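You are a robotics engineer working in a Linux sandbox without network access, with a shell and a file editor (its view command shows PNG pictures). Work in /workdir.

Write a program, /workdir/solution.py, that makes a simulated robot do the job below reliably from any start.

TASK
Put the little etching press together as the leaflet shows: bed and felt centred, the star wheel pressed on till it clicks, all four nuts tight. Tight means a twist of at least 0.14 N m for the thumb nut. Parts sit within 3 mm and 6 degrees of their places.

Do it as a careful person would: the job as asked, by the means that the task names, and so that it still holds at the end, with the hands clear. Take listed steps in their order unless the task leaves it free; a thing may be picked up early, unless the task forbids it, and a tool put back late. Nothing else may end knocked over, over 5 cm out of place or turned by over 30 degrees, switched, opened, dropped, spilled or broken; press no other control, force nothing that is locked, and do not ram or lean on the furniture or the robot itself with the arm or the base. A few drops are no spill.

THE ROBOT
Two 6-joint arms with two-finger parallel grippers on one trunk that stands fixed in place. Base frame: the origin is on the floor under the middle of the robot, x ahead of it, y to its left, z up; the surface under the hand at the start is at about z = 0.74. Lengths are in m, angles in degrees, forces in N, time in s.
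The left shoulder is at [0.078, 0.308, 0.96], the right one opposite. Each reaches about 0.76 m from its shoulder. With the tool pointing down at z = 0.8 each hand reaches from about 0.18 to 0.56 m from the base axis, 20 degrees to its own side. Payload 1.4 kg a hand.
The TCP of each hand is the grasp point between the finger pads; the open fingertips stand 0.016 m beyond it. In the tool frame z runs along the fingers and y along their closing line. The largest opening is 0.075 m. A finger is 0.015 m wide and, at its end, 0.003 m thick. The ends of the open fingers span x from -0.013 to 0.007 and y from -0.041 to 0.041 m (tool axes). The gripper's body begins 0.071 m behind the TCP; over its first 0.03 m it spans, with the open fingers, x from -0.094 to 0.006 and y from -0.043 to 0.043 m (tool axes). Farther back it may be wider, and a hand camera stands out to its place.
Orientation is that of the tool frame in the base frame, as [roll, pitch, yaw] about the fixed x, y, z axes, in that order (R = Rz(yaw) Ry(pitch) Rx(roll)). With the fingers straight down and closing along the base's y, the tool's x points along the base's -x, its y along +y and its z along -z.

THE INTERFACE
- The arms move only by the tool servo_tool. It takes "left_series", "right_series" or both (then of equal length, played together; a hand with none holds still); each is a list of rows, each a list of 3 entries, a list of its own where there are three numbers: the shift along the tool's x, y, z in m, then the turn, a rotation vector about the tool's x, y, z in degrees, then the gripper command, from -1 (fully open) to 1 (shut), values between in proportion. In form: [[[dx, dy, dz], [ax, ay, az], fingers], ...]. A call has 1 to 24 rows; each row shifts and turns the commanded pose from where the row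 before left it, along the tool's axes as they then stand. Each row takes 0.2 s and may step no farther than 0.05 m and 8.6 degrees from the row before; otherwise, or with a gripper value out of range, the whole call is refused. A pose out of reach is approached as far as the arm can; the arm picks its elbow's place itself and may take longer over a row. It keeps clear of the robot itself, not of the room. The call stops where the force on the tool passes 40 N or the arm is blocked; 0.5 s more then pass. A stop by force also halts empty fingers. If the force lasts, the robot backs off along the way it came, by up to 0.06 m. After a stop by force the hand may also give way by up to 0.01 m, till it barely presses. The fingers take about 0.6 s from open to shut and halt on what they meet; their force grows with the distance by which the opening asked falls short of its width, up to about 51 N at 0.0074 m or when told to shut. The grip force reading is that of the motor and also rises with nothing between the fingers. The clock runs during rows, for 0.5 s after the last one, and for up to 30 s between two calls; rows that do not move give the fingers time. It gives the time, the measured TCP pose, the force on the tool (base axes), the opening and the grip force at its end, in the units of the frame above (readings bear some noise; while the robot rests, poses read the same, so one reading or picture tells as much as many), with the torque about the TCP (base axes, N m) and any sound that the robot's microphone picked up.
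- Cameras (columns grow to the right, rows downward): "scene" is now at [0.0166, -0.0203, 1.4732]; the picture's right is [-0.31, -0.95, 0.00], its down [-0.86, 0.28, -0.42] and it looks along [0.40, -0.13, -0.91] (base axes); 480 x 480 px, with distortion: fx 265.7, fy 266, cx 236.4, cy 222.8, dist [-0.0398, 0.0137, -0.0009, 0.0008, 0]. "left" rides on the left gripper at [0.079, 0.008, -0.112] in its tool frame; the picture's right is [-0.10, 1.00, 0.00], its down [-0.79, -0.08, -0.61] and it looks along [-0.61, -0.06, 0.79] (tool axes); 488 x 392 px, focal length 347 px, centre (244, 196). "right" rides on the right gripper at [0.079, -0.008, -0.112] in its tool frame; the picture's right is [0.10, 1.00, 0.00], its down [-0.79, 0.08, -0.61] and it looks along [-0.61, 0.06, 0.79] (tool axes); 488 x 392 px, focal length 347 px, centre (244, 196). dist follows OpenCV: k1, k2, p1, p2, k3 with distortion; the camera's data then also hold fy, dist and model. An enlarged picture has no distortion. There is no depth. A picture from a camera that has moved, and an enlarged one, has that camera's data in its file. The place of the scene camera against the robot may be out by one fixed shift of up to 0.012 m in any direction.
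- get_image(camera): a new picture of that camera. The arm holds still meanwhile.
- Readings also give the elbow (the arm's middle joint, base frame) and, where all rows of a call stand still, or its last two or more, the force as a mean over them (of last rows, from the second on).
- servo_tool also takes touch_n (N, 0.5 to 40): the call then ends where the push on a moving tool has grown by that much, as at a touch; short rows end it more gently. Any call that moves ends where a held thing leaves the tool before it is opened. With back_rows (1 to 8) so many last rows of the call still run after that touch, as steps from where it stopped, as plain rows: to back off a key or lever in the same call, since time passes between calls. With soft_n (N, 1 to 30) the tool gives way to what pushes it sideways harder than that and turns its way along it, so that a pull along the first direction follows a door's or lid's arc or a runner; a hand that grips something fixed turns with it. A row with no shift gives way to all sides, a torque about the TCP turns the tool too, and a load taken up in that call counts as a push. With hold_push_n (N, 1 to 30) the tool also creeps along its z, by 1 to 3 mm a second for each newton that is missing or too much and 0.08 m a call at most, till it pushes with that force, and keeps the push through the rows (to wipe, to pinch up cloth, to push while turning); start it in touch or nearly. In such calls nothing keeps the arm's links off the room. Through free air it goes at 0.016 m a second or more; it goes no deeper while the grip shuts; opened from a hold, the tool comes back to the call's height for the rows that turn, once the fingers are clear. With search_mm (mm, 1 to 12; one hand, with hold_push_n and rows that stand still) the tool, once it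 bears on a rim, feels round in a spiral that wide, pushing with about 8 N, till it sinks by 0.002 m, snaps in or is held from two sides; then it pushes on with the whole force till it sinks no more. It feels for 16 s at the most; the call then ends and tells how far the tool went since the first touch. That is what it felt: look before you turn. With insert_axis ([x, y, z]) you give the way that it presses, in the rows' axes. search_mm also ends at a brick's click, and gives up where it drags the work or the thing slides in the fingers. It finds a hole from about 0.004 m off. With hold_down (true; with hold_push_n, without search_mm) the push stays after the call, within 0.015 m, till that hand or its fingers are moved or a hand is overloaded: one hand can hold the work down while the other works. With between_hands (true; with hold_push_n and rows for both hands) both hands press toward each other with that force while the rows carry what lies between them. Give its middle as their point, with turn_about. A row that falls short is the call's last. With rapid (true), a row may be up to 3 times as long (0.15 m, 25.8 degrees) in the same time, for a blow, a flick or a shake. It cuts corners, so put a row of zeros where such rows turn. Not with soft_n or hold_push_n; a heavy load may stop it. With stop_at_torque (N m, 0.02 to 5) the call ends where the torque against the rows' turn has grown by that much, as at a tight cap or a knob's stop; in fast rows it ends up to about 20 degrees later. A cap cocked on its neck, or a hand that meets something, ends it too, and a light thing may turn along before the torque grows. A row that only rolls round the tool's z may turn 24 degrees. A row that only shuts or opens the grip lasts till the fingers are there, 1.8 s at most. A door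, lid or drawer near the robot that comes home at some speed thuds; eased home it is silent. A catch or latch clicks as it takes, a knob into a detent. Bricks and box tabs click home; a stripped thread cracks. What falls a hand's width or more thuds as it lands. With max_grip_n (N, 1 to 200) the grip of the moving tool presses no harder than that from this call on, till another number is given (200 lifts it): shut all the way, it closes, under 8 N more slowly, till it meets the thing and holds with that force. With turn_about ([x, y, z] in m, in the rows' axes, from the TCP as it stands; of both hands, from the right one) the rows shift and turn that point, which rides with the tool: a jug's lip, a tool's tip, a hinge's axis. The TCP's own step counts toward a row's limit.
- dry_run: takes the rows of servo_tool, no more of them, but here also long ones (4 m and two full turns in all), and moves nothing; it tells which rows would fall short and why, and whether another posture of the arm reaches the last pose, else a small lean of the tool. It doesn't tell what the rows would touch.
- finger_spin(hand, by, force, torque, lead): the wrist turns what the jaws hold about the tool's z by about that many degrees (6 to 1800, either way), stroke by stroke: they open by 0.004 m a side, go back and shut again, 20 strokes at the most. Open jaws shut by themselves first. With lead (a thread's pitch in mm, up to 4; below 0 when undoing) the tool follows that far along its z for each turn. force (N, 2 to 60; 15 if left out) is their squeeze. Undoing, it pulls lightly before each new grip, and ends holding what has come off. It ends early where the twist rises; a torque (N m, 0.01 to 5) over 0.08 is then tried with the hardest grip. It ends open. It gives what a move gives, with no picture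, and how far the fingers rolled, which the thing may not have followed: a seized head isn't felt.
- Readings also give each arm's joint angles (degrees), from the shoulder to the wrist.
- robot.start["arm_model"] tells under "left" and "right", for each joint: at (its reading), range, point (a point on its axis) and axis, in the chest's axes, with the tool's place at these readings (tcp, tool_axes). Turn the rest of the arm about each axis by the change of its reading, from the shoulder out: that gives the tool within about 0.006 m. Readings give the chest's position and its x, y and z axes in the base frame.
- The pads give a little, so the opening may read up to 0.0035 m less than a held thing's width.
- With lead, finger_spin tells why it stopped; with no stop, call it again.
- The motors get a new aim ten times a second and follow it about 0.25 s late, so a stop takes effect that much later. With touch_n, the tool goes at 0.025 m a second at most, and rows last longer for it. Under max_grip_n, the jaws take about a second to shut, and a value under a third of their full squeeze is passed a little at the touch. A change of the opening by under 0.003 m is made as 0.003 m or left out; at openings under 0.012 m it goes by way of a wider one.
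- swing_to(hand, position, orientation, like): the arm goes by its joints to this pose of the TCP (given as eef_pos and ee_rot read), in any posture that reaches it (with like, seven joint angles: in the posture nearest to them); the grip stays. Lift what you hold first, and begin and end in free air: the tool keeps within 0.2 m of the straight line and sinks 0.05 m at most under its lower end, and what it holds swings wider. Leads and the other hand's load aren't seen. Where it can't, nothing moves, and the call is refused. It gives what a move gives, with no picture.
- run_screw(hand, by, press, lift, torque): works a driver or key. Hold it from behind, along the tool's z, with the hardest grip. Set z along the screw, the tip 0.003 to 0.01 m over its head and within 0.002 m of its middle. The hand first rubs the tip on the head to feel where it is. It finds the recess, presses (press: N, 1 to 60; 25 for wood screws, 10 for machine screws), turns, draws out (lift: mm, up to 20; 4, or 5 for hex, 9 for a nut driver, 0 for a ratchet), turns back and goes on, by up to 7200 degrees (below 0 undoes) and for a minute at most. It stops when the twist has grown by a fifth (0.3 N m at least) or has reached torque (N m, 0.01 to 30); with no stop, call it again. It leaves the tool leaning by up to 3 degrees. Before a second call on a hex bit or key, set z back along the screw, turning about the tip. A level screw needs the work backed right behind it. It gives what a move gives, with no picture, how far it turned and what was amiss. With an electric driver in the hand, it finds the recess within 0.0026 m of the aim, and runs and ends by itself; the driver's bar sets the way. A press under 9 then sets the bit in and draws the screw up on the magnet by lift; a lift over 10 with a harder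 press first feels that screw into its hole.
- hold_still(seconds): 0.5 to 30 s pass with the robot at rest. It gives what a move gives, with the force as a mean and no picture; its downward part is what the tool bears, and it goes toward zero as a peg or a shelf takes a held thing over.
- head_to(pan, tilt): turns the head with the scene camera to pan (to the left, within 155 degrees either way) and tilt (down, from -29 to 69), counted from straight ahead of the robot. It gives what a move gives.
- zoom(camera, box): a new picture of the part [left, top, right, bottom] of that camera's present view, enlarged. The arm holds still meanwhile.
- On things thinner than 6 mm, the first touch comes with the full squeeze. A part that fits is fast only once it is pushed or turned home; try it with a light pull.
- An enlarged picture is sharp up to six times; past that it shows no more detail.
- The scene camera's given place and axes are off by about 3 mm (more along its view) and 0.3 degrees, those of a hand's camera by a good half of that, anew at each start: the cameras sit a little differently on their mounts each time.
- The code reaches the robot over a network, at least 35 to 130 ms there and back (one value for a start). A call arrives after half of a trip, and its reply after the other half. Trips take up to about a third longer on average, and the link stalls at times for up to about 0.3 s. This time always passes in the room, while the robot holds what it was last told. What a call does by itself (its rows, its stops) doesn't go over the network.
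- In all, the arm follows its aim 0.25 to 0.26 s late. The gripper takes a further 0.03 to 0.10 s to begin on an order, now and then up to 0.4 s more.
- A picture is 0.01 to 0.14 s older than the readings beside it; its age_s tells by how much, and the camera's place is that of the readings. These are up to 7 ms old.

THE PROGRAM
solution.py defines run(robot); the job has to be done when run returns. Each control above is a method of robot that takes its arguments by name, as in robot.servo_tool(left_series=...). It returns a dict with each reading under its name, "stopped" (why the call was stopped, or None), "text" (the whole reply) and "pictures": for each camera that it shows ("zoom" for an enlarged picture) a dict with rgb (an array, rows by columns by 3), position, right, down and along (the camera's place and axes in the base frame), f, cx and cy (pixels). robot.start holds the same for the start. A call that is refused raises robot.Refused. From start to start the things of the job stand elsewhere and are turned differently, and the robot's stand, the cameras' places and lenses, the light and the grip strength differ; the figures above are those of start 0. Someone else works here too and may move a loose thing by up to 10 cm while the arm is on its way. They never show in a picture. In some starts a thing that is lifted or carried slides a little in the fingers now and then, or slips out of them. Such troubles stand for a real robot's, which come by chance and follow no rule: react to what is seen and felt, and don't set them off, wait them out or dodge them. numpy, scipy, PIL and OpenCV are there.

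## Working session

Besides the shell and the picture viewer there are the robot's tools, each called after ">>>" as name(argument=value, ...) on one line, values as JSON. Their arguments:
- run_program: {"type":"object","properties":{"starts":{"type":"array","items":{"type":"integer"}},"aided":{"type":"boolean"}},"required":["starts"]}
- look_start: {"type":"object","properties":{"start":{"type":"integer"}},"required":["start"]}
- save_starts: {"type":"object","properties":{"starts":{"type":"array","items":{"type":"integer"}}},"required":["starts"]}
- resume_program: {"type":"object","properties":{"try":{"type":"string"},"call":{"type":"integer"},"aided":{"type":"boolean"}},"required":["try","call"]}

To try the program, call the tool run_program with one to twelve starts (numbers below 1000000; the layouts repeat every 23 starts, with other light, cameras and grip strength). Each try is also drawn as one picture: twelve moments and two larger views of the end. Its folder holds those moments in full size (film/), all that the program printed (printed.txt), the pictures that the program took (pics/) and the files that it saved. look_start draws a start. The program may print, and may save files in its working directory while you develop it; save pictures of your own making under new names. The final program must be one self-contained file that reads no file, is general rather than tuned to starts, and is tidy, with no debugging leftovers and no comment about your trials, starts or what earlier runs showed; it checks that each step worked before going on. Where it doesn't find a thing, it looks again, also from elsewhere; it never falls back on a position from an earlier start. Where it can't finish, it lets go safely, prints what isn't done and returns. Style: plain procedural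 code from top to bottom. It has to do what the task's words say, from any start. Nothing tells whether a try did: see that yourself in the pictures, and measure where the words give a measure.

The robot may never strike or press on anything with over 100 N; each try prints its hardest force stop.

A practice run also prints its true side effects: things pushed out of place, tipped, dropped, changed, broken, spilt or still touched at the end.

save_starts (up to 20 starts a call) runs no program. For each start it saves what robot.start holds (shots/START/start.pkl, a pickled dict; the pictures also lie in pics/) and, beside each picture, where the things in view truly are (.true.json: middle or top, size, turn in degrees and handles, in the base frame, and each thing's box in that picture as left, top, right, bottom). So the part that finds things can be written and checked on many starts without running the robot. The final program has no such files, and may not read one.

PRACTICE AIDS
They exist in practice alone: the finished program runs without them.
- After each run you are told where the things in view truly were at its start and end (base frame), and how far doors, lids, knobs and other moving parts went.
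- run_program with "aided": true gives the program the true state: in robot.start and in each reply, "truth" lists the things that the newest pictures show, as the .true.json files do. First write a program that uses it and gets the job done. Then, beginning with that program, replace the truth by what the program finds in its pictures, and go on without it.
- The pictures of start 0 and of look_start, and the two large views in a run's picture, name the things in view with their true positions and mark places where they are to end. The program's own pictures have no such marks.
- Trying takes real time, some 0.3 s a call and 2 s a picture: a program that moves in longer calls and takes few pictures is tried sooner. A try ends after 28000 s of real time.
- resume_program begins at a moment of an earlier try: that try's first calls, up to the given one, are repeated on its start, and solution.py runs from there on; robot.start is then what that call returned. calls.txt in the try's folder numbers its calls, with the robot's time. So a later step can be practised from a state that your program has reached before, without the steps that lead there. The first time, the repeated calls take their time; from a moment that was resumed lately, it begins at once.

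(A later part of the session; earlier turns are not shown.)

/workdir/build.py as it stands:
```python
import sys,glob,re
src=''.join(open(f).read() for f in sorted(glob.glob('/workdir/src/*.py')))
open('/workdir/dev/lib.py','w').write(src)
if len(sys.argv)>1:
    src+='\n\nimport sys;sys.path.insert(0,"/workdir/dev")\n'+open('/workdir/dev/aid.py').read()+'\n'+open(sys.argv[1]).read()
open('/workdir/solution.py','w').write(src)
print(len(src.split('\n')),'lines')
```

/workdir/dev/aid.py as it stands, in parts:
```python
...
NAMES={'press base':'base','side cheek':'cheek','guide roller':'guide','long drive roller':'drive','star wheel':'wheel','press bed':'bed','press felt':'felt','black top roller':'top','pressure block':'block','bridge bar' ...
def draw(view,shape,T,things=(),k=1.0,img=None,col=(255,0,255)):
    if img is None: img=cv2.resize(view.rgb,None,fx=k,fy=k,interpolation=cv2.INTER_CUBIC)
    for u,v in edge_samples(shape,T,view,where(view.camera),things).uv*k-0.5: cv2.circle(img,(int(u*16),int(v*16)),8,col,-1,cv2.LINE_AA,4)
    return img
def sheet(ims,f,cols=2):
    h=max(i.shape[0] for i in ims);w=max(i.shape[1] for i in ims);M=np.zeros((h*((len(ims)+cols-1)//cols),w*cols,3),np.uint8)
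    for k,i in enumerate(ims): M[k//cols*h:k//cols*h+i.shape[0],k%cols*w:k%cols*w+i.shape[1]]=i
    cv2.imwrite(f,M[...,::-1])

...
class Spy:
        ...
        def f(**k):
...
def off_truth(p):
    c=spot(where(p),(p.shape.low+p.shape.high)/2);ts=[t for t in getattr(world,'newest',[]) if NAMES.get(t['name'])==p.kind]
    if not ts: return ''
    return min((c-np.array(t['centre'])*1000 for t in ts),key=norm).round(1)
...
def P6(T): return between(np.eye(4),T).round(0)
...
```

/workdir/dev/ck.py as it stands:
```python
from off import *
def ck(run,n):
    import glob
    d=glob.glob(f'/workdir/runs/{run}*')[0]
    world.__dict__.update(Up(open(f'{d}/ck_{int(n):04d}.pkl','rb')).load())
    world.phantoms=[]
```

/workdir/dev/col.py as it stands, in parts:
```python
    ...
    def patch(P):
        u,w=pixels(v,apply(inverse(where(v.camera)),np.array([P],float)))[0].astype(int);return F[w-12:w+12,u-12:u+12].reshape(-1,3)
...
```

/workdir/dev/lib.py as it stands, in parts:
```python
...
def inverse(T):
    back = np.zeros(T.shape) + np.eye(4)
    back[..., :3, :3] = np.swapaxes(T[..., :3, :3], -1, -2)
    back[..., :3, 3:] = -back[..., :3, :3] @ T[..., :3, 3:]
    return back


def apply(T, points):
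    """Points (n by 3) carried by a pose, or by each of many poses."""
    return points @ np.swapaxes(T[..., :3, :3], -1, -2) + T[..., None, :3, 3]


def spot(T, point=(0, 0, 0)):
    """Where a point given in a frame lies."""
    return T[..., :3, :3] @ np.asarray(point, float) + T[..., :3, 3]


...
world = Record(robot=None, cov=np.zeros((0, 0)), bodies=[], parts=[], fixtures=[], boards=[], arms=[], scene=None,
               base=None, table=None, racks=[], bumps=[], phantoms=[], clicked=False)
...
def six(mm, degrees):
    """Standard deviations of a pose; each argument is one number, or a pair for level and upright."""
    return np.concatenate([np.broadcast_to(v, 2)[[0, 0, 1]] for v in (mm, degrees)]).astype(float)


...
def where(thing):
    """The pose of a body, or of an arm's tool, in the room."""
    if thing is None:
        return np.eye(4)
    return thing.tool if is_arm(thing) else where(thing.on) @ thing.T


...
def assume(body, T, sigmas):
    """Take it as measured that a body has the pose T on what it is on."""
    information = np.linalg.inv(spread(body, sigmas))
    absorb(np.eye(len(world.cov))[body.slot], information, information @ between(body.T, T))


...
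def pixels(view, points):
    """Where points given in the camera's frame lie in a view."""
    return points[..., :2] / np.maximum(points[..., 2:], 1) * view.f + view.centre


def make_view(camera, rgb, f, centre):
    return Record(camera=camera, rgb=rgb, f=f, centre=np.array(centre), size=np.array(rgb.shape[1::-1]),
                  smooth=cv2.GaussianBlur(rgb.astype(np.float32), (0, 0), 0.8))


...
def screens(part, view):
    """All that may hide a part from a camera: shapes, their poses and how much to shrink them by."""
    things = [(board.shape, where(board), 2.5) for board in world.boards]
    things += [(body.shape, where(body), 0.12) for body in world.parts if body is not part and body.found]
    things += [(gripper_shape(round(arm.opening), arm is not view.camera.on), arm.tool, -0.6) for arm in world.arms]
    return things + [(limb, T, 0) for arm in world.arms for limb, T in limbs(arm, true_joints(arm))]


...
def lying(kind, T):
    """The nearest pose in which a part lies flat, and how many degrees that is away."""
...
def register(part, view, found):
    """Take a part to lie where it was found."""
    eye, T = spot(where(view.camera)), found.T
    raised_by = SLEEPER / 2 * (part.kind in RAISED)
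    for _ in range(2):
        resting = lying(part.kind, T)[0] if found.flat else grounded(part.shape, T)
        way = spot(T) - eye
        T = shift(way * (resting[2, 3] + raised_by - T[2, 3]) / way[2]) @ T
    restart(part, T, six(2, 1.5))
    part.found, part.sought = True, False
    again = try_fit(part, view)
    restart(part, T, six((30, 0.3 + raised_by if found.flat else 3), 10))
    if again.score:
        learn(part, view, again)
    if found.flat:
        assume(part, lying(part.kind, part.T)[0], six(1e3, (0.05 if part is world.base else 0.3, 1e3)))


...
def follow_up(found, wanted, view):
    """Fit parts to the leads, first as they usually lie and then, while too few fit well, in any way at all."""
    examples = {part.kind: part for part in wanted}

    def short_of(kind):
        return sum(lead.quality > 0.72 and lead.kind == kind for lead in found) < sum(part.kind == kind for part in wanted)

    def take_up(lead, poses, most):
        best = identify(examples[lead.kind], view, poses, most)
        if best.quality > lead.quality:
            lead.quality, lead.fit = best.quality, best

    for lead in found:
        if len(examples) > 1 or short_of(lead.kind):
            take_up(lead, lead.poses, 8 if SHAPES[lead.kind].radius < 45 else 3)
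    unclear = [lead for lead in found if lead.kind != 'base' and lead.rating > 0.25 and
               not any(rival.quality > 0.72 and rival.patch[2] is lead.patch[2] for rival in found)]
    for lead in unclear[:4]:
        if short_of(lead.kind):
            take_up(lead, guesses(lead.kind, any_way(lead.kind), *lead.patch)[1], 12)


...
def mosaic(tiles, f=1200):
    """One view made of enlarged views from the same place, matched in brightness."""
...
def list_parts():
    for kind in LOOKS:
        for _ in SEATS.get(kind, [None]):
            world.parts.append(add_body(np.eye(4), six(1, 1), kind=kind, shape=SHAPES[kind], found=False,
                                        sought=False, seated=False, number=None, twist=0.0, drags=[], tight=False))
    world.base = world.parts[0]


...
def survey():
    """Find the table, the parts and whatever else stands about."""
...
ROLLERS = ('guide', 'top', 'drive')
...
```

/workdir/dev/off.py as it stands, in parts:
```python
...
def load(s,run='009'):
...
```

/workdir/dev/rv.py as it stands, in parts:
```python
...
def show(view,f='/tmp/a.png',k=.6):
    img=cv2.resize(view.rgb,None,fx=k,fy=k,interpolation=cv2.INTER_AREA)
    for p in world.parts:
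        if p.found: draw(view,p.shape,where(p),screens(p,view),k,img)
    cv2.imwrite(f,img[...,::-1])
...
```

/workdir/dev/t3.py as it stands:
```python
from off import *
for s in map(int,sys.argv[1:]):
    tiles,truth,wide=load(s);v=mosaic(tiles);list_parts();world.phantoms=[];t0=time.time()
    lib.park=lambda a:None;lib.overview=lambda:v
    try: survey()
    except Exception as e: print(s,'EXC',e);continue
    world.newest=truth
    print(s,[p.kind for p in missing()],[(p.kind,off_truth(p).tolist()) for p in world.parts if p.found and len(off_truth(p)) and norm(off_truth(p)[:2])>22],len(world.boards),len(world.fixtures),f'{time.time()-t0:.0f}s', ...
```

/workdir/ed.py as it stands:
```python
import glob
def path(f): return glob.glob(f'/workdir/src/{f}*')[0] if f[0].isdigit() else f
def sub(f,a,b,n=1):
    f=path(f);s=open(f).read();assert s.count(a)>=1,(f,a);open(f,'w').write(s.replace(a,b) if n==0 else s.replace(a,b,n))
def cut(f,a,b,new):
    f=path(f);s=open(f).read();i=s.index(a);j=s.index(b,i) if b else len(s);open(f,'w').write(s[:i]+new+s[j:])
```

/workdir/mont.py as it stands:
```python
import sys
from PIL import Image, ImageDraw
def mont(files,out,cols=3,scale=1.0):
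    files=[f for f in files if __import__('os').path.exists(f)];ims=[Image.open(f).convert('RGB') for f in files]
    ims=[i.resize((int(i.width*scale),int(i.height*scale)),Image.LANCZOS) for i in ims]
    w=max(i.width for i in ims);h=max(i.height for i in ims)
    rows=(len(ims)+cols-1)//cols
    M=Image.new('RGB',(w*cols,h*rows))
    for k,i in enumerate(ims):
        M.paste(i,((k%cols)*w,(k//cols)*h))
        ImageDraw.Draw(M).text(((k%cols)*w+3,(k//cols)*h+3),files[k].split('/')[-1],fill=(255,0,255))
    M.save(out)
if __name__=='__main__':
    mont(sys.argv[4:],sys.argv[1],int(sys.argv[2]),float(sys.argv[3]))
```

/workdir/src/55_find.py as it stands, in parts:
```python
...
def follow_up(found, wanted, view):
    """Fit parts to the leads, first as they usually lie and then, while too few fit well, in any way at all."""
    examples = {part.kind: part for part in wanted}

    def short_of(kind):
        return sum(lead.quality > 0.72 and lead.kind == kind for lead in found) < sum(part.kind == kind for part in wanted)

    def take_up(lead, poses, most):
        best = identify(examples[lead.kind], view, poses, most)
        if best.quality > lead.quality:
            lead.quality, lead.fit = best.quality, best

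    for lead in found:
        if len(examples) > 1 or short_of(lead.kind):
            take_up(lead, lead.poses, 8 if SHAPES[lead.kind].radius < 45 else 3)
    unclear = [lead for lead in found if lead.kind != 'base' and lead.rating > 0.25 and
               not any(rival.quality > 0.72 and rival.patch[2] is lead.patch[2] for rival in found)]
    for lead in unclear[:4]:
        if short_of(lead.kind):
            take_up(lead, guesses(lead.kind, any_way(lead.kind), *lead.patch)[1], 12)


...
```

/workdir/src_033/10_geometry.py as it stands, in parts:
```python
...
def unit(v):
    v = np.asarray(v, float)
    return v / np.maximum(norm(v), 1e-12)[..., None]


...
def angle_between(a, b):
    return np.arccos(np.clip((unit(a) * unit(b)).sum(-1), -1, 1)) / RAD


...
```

```bash
cd /workdir/dev; cat /tmp/p1.txt; cat > t2.py <<'E'
from off import *
for s in (3,7):
    tiles,truth,wide=load(s);st=pickle.load(open(f'/workdir/runs/009_start{s}/cap.pkl','rb'))[0]
    print(s,tiles[0]['along'],st['pictures']['scene']['along'],tiles[0]['position'],st['pictures']['scene']['position'],st['pictures']['scene']['f'])
E
python3 t2.py; grep -n "def wake" -A32 ../src/*.py | cut -d- -f3- | head -60
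```

```text
0 [] [('nut', [176.1, 20.5, -7.1]), ('nut', [98.9, -219.9, -9.0])] 2 7 29s
10 [] [('nut', [-78.7, -48.3, -4.0]), ('nut', [-53.5, -187.9, -9.0])] 2 5 30s
12 [] [('nut', [9.1, -53.4, -0.0]), ('nut', [-72.3, -137.7, -4.0])] 2 4 26s
3 [ 0.52  0.11 -0.85] [ 0.52  0.11 -0.85] [0.03 0.01 1.48] [0.03 0.01 1.48] 273.0
7 [ 0.51 -0.11 -0.85] [ 0.51 -0.11 -0.85] [ 0.03 -0.02  1.48] [ 0.03 -0.02  1.48] 245.9
../src/40_filter.py:169:def wake(robot):
    """Set up the arms and cameras from the first readings."""
    world.robot = robot
    pictures = robot.start['pictures']
    world.scene = add_camera('scene', pictures['scene'], camera_reading(pictures['scene']), six(7, 0.4))
    for name, side in (('left', 1), ('right', -1)):
        sigmas = np.r_[2, 2.5, 2, 3, 1.5, 2.5, 0, 0.25, 0.25, 0.3, 0.3, 0.3, 0.04 + 0 * PLAY, WANDER]
        arm = Record(name=name, side=side, slot=claim(sigmas), error=np.zeros((4, 6)), play=np.zeros(6), load=None,
                     opening=robot.start[name + '_opening'] * 1000, fingers=-1.0, force=np.zeros(3))
        arm.error[2] = -PLAY
        arm.aim = tool_reading(robot.start, arm)
        arm.read = solve(arm, arm.aim)
        arm.tool = arm.aim
        arm.camera = add_camera(name, pictures[name], inverse(arm.aim) @ camera_reading(pictures[name]),
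                                six(1.5, 0.25), arm)
        world.arms.append(arm)
```

```bash
cd /workdir/dev; cat > t2.py <<'E'
from rv import *
tiles,truth,wide=load(3);v=lib.mosaic([make_view(world.scene,t['rgb'],t['f'],(t['cx'],t['cy'])) for t in tiles]);list_parts();world.phantoms=[]
print(set(tuple(np.round(t['along'],2)) for t in tiles),P6(where(world.scene)))
lib.park=lambda a:None;lib.overview=lambda:v
_r=lib.register
def r(p,view,f):
    _r(p,view,f);world.newest=truth;print(p.kind,round(f.quality,2),f.flat,P6(f.T),off_truth(p),P6(where(world.scene)))
lib.register=r
survey();show(v,'/tmp/m.png',.6)
E
python3 t2.py
```

```text
{(np.float64(0.52), np.float64(0.11), np.float64(-0.85))} [  28.   15. 1482. -119.   97.  -28.]
base 0.77 True [508. 108. 742.   0.   0. -76.] [-6.2  1.5  0.2] [  28.   15. 1482. -119.   97.  -28.]
cheek 0.84 True [654. 425. 742.   0.   0.  91.] [-7.1  1.2 -0. ] [  28.   15. 1483. -119.   97.  -28.]
cheek 0.83 True [652. 313. 745.   0.   0.  90.] [-6.4  1.5 -0. ] [  28.   15. 1483. -119.   97.  -28.]
bed 0.84 True [ 646. -156.  758.    1.    1.   89.] [ 3.2  0.8 -3.9] [  27.   15. 1482. -119.   97.  -28.]
bridge 0.84 True [577. 314. 755.  -1.  -1.  91.] [-1.3  2.8 -4.1] [  27.   15. 1483. -119.   97.  -28.]
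bridge 0.83 True [577. 426. 755.  -0.  -1.  91.] [-2.9  3.1 -3.9] [  27.   15. 1483. -119.   97.  -28.]
felt 0.77 True [ 566. -185.  753.    0.    1.   89.] [ 1.5  1.1 -3.6] [  27.   15. 1482. -119.   97.  -28.]
guide 0.8 True [505. 285. 744.   0.   0.  90.] [12.7  1.8  0. ] [  27.   15. 1482. -119.   97.  -28.]
guide 0.76 True [499. 335. 750.  -0.  -0.  90.] [-6.4  1.5 -0. ] [  27.   15. 1482. -119.   97.  -28.]
drive 0.68 True [481. -73. 750.   0.  -0. -91.] [-3.6  1.8 -0.1] [  27.   15. 1482. -119.   97.  -28.]
top 0.66 True [ 481. -137.  748.   -1.   -1.   89.] [-3.7  1.9  0. ] [  27.   15. 1482. -119.   97.  -28.]
wheel 0.69 True [ 451. -221.  745.   -0.    0.   44.] [-3.   2.3 -0. ] [  27.   15. 1482. -119.   97.  -28.]
nut 0.85 True [374. 493. 751.  49. -94. -95.] [-10.8  -5.4  -0. ] [  27.   15. 1483. -119.   97.  -28.]
nut 0.82 True [462. 450. 754.   0.  -0.  -0.] [-5.6  1.7 -0. ] [  27.   15. 1483. -119.   97.  -28.]
nut 0.81 True [391. 187. 747.   0.   0.   9.] [ -74.3 -259.4   -9. ] [  27.   15. 1483. -119.   97.  -28.]
block 0.78 True [505. 431. 757.  -0.  -0. 157.] [-5.6  1.8 -0. ] [  27.   15. 1483. -119.   97.  -28.]
block 0.76 True [356. 409. 747.  62. -79. -80.] [-5.8  0.3  0.5] [  27.   15. 1483. -119.   97.  -28.]
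nut 0.72 False [472. 487. 758. -14.  78. 144.] [-11.6  -6.4   7.5] [  27.   15. 1483. -119.   97.  -28.]
```

```bash
cd /workdir/dev; sed -i 's/v=lib.mosaic(.*for t in tiles\]);/v=mosaic(tiles);/' t2.py; python3 t2.py | head -8; grep -n "def learn" -B1 -A22 ../src/50_vision.py | cut -d- -f2-; grep -n "def sight" -A32 ../src/50_vision.py | cut -d- -f2-
```

```text
{(np.float64(0.52), np.float64(0.11), np.float64(-0.85))} [  28.   15. 1482. -119.   97.  -28.]
base 0.77 True [508. 108. 742.   0.   0. -76.] [-6.2  1.6  0.2] [  28.   15. 1482. -119.   97.  -28.]
cheek 0.84 True [654. 425. 742.   0.   0.  91.] [-7.2  1.2 -0. ] [  28.   15. 1483. -119.   97.  -28.]
cheek 0.83 True [652. 313. 745.   0.   0.  90.] [-6.5  1.5 -0. ] [  28.   15. 1483. -119.   97.  -28.]
bed 0.84 True [ 646. -156.  758.    1.    1.   89.] [ 3.1  0.8 -3.9] [  27.   15. 1482. -119.   97.  -28.]
bridge 0.84 True [576. 314. 756.  -0.  -1.  91.] [-1.4  2.8 -4.1] [  27.   15. 1483. -119.   97.  -28.]
bridge 0.83 True [577. 426. 755.  -1.  -1.  91.] [-3.   3.  -3.9] [  27.   15. 1483. -119.   97.  -28.]
felt 0.77 True [ 566. -185.  753.    0.    1.   89.] [ 1.5  1.2 -3.6] [  27.   15. 1482. -119.   97.  -28.]

184:def learn(part, view, found):
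    """Update the filter with a fit; say whether the change was small enough to be taken at its word."""
    rough = 0.1 * max(norm(found.step[3:]), norm(found.step[:3]) / 5) * (view.camera.on is not None)
    rough *= rough > 0.2
    damp = np.linalg.inv(np.eye(6) + found.information @ fit_error(part, view, rough))
    absorb(relative_sway(part, view.camera, spot(where(part))), damp @ found.information, damp @ found.pull)
    return not rough


def try_fit(part, view, extra=np.zeros(6)):
    """Fit a part where it is expected, with extra standard deviations allowed for its pose."""
    T = where(part)
    H = relative_sway(part, view.camera, spot(T))
    R = both(where(part.on))
    cov = H @ world.cov @ H.T + R @ spread(part, extra) @ R.T + fit_error(part, view) / 2
    return fit(part.shape, T, cov, view, screens(part, view))


def mover(part):
    """What has moved if a part is not where it was: the whole press, if the part is held fast in it."""
    return world.base if part.seated and part.kind in ('cheek', 'guide', 'drive', 'top', 'block') else part


214:def sight(part, view, least=0.5):
    """Fit a part to a view and, if it is there or has moved just a little, learn from it."""
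    found = try_fit(part, view)
    in_other_hand = is_arm(part.on) and part.on is not view.camera.on
    if found.amount > 45 and not in_other_hand and (found.score < 0.74 or found.surprise > 3.5):
        slack = slack_of(mover(part))
        moved = try_fit(part, view, slack)
        better = moved.score > max(least + 0.08, found.score + (0.05 if found.surprise < 3.5 else -0.01))
        if better and (part.on is not None or part is world.base or colour_share(part, moved.T, view) > 0.35):
            loosen(mover(part), slack)
            found = moved
    part.last = found
    if found.score < least or found.surprise > (6 if found.amount > 45 else 3) or found.amount < 25:
        return False
    for _ in range(2):
        if found.score < least or learn(part, view, found):
            break
        found = try_fit(part, view)
    return True


def look(camera, parts, points=None, margin=8.0):
    """Take an enlarged picture of some parts (or of the points given) and return those that were seen in it."""
    if points is None:
        points = np.concatenate([apply(where(part), part.shape.corners) for part in parts])
    H = relative_sway(parts[0], camera, points.mean(0))
    view = zoom_on(camera, points, margin + 2 * np.sqrt(np.diag(H @ world.cov @ H.T)[:3].max()))
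    world.view = view
    return [part for part in parts if sight(part, view)]
```

```bash
cd /workdir/dev; python3 t2.py | tail -7; sed -n '/^def assume/,/^def /p;/^def restart/,/^def /p;/^def absorb/,/^def /p' ../src/40_filter.py;  sed -n '/^def fit(/,/^def learn/p' ../src/50_vision.py
```

```text
top 0.66 True [ 481. -137.  748.   -1.   -1.   89.] [-3.8  2.   0. ] [  27.   15. 1482. -119.   97.  -28.]
wheel 0.69 True [ 451. -221.  777.  167.   67.   -1.] [-47.6 -34.5  -7.1] [  81.   35. 1556. -127.  102.  -21.]
block 0.75 False [425. 403. 746.   9.   5. 157.] [ 58.  -11.2  13. ] [  81.   35. 1557. -127.  102.  -21.]
nut 0.72 False [389. 454. 759. -16.  78. 128.] [  8.7 -29.2   9.1] [  81.   35. 1556. -127.  102.  -21.]
nut 0.72 True [384. 423. 746.  -0.   1.   1.] [ -1.5 -76.4   4. ] [  81.   35. 1557. -127.  102.  -21.]
nut 0.7 False [ 388.  453.  761.  -12.  -82. -155.] [  4.5 -54.1   8.3] [  81.   35. 1557. -127.  102.  -21.]
nut 0.71 False [390. 458. 760. 123. -19.   6.] [  5.8 -37.3  10.9] [  82.   35. 1556. -127.  102.  -21.]
def absorb(H, information, pull):
    """Kalman update with a measurement of H @ unknowns, given by its information matrix and vector."""
    cross = world.cov @ H.T
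    gain = cross @ np.linalg.inv(np.eye(len(H)) + information @ H @ cross)
    change = gain @ pull
    world.cov = world.cov - gain @ information @ cross.T
    world.cov = (world.cov + world.cov.T) / 2
    for body in world.bodies:
        body.T = nudge(body.T, change[body.slot])
    for arm in world.arms:
        arm.error += change[arm.slot].reshape(4, 6)
        arm.tool = forward(arm, true_joints(arm))


def spread(body, sigmas):
def assume(body, T, sigmas):
    """Take it as measured that a body has the pose T on what it is on."""
    information = np.linalg.inv(spread(body, sigmas))
    absorb(np.eye(len(world.cov))[body.slot], information, information @ between(body.T, T))


def loosen(body, sigmas):
def restart(body, T, sigmas, holder=None):
    """Forget where a body was, and begin anew from a pose in the room."""
    world.cov[body.slot, :] = world.cov[:, body.slot] = 0
    body.T, body.on = inverse(where(holder)) @ T, holder
    loosen(body, sigmas)


def note_joints(arm, u):
def fit(shape, T, cov, view, things, tries=3):
    """The best fit of a shape expected at T with the covariance cov; its score runs from 0 to about 0.85."""
    C = where(view.camera)
    samples = edge_samples(shape, T, view, C, things)
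    if samples.weights.sum() < 8:
        return NOTHING
    cov = cov + 1e-4 * np.eye(6)
    prior = np.linalg.inv(cov)
    J = edge_slopes(samples, T, view, C)[0]
    doubt = np.sqrt(np.percentile(((J @ cov) * J).sum(1), 90))
    starts = [np.zeros(6)]
    if doubt > 3.5:
        shifts = likely_shifts(view, samples, min(3 * doubt, 150), tries)
        starts = [np.linalg.solve(J.T @ J / 100 + prior, J.T @ (samples.normals @ s) / 100) for s in shifts]
    fits = [settle(shape, T, step, view, C, things, prior, doubt) for step in starts]
    return max(fits, key=lambda found: found.score and found.score - 0.002 * found.surprise ** 2)


def relative_sway(thing, camera, point):
    return sway(thing, point) - sway(camera, point)


def fit_error(part, view, rough=0.0):
    """The covariance of what even the best fit of a part gets wrong; it is largest along the line of sight."""
    way = spot(where(part), (part.shape.low + part.shape.high) / 2) - spot(where(view.camera))
    blur = 0.08 + 0.0005 * norm(way)
    cov = np.diag(six(blur + 4 * rough, 0.1 + 25 * blur / part.shape.radius + rough) ** 2)
    cov[:3, :3] += np.outer(way, way) * ((0.006 if view.camera.on else 0.025) + 1.2 * blur / part.shape.radius) ** 2
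    return cov


def learn(part, view, found):
```

```bash
cd /workdir; sed -n '/^def swing/,/^def /p' src/10_geometry.py; grep -n "swing(" src/*.py | cut -c1-170
```

```text
def swing(a, b):
    """The shortest rotation vector that takes direction a to direction b."""
    return unit(np.cross(a, b)) * angle_between(a, b)[..., None]


def across(d):
src/10_geometry.py:99:def swing(a, b):
src/55_find.py:198:    tilt = min((swing(T[:3, :3] @ up, Z) for up in ups), key=norm)
src/75_skills.py:101:        part.T = shift(middle * [1, 0, 1]) @ turn(swing(arm.tool[:3, :3].T @ pick.closing, Y)) @ shift(-middle) @ part.T
```

```bash
cd /workdir; python3 - <<'E'
from ed import *
sub('10',"    return unit(np.cross(a, b)) * angle_between(a, b)[..., None]","    return unit(np.cross(a + [1e-5, 2e-5, 3e-5], b)) * angle_between(a, b)[..., None]")
sub('55',"""    if found.flat:
        assume(part, lying(part.kind, part.T)[0], six(1e3, (0.05 if part is world.base else 0.3, 1e3)))""",
"""    resting, tilt = lying(part.kind, part.T)
    if found.flat and tilt < 8:
        assume(part, resting, six(1e3, (0.05 if part is world.base else 0.3, 1e3)))""")
sub('55',"""    def short_of(kind):
        return sum(lead.quality > 0.72 and lead.kind == kind for lead in found) < sum(part.kind == kind for part in wanted)
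""","""    def good(lead):
        return lead.quality > (0.64 if lead.kind in ('wheel', 'drive', 'top') else 0.72)

    def short_of(kind):
        return sum(good(lead) and lead.kind == kind for lead in found) < sum(part.kind == kind for part in wanted)
""")
sub('55',"not any(rival.quality > 0.72 and rival.patch[2] is lead.patch[2] for rival in found)]","not any(good(rival) and rival.patch[2] is lead.patch[2] for rival in found)]")
E
sed -n '/^def unit/,/^def /p' src/10_geometry.py; python3 build.py dev/x_go.py; cd dev; sed -i 's/v=mosaic(tiles);/v=lib.mosaic([make_view(world.scene,t["rgb"],t["f"],(t["cx"],t["cy"])) for t in tiles]);/; s/ and norm(off_truth(p)\[:2\])>22\]/ and norm(off_truth(p)[:2])>22 and p.kind!="nut"],[(p.kind,round(angle_between(where(p)[:3,2],Z))) for p in world.parts if p.kind not in ROLLERS and where(p)[2,2]<.99]/' t3.py; (python3 t3.py 0 10 12 13 > /tmp/p1.txt 2>&1 &) ; python3 t3.py 3 7 14 16 > /tmp/p2.txt 2>&1; sleep 15; cat /tmp/p1.txt /tmp/p2.txt
```

```text
def unit(v):
    v = np.asarray(v, float)
    return v / np.maximum(norm(v), 1e-12)[..., None]


def shift(v):
3234 lines
0 [] [('drive', [51.0, -477.2, -9.0])] [('nut', 21)] 2 8 23s
10 [] [] [('bridge', 90), ('nut', 90)] 2 5 16s
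12 [] [] [('bridge', 23)] 2 4 25s
3 [] [] [('block', 90), ('nut', 90), ('nut', 58)] 2 5 17s
7 [] [] [('block', 90), ('nut', 32)] 2 4 20s
14 [] [] [('bridge', 10)] 2 3 17s
16 [] [] [('bridge', 33), ('nut', 31), ('nut', 90)] 2 3 16s
```

```bash
cd /workdir; python3 - <<'E'
from ed import *
cut('55',"    def good(lead):","    def take_up(","""    def short_of(kind, least=0.72):
        return sum(lead.quality > least and lead.kind == kind for lead in found) < sum(part.kind == kind for part in wanted)

""")
sub('55',"not any(good(rival) and rival.patch[2] is lead.patch[2] for rival in found)]","not any(rival.quality > 0.72 and rival.patch[2] is lead.patch[2] for rival in found)]")
sub('55',"""        if short_of(lead.kind):
            take_up(lead, guesses""","""        if short_of(lead.kind, 0.64 if lead.kind in ('wheel', 'drive', 'top') else 0.72):
            take_up(lead, guesses""")
E
python3 build.py dev/x_go.py; sed -n '/^def follow_up/,/^def search/p' src/55_find.py; cd dev; cat >> t3.py <<'E'
    print('   truth',[(t['name'],round(t['tilt'])) for t in truth if t.get('tilt',0)>5 and t['name'] in NAMES])
    ims=[]
    for p in world.parts:
        if p.kind not in ROLLERS and 5<angle_between(where(p)[:3,2],Z)<85 or p.kind=='drive':
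            c=pixels(v,apply(inverse(where(v.camera)),spot(where(p))[None]))[0].astype(int)
            im=draw(v,p.shape,where(p),screens(p,v),2);im=cv2.copyMakeBorder(im,140,140,140,140,0);ims.append(im[2*c[1]:2*c[1]+280,2*c[0]:2*c[0]+280])
    sheet(ims,f'/tmp/s{s}.png',4)
E
(python3 t3.py 0 12 7 > /tmp/p1.txt 2>&1 &) ; python3 t3.py 3 14 16 > /tmp/p2.txt 2>&1; sleep 25; cat /tmp/p1.txt /tmp/p2.txt; cd ..; python3 mont.py /tmp/m.png 2 0.7 /tmp/s{0,12,7,3,14,16}.png
```

```text
3231 lines
def follow_up(found, wanted, view):
    """Fit parts to the leads, first as they usually lie and then, while too few fit well, in any way at all."""
    examples = {part.kind: part for part in wanted}

    def short_of(kind, least=0.72):
        return sum(lead.quality > least and lead.kind == kind for lead in found) < sum(part.kind == kind for part in wanted)

    def take_up(lead, poses, most):
        best = identify(examples[lead.kind], view, poses, most)
        if best.quality > lead.quality:
            lead.quality, lead.fit = best.quality, best

    for lead in found:
        if len(examples) > 1 or short_of(lead.kind):
            take_up(lead, lead.poses, 8 if SHAPES[lead.kind].radius < 45 else 3)
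    unclear = [lead for lead in found if lead.kind != 'base' and lead.rating > 0.25 and
               not any(rival.quality > 0.72 and rival.patch[2] is lead.patch[2] for rival in found)]
    for lead in unclear[:4]:
        if short_of(lead.kind, 0.64 if lead.kind in ('wheel', 'drive', 'top') else 0.72):
            take_up(lead, guesses(lead.kind, any_way(lead.kind), *lead.patch)[1], 12)


def search(view, parts, least=0.58, in_front=False):
0 [] [] [('nut', 21)] 2 8 21s
   truth [('guide roller', 90), ('guide roller', 90), ('long drive roller', 90), ('black top roller', 90)]
12 [] [] [('bridge', 23)] 2 4 19s
   truth [('guide roller', 90), ('bridge bar', 12), ('guide roller', 90), ('long drive roller', 90), ('black top roller', 90)]
7 [] [] [('block', 90), ('nut', 32)] 2 4 15s
   truth [('guide roller', 90), ('pressure block', 90), ('guide roller', 90), ('long drive roller', 90), ('black top roller', 90)]
3 [] [] [('block', 90), ('nut', 90), ('nut', 58)] 2 5 16s
   truth [('guide roller', 90), ('pressure block', 90), ('guide roller', 90), ('long drive roller', 90), ('thumb nut', 47), ('thumb nut', 90), ('black top roller', 90)]
14 [] [] [('bridge', 10)] 2 3 18s
   truth [('bridge bar', 16), ('guide roller', 90), ('guide roller', 90), ('long drive roller', 90), ('black top roller', 90)]
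16 [] [] [('bridge', 33), ('nut', 31), ('nut', 90)] 2 3 16s
   truth [('bridge bar', 34), ('guide roller', 90), ('guide roller', 90), ('long drive roller', 90), ('thumb nut', 90), ('thumb nut', 20), ('black top roller', 90)]
```

View /tmp/m.png

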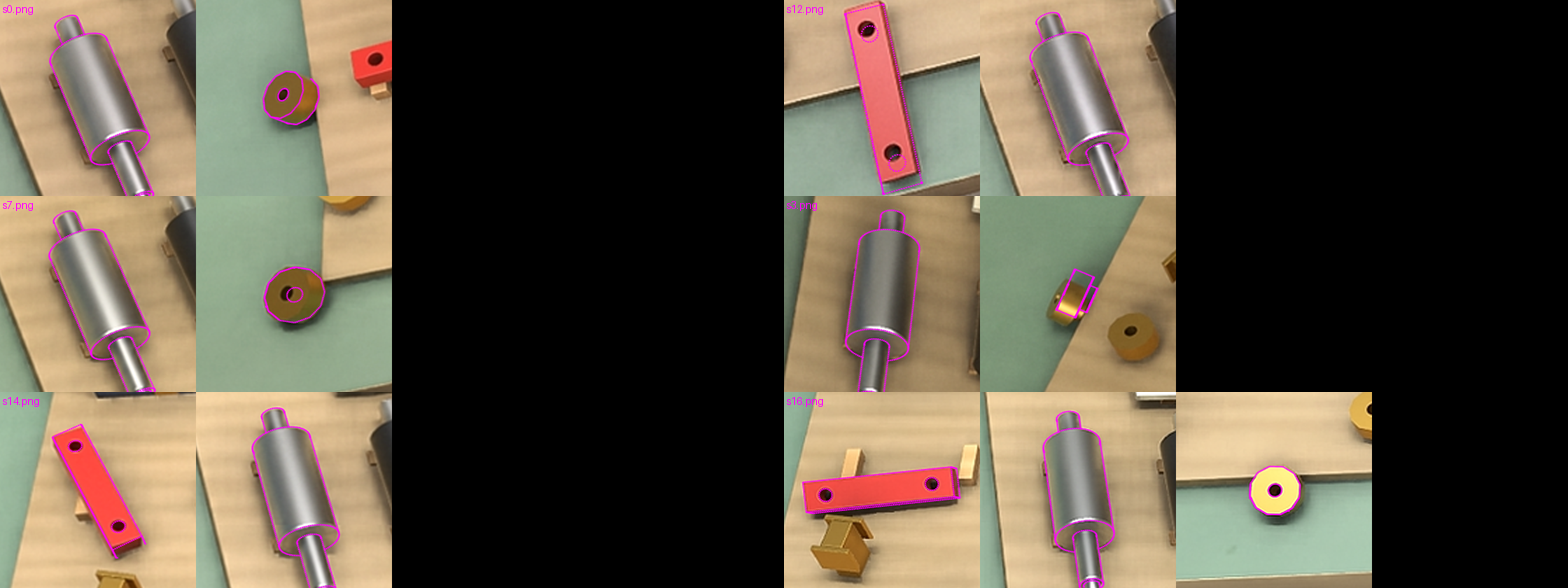

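```bash
cd /workdir; ls dev/resume.txt 2>/dev/null; python3 build.py dev/x_go.py; cp solution.py dev/solution_035.py
```

```text
3231 lines
```

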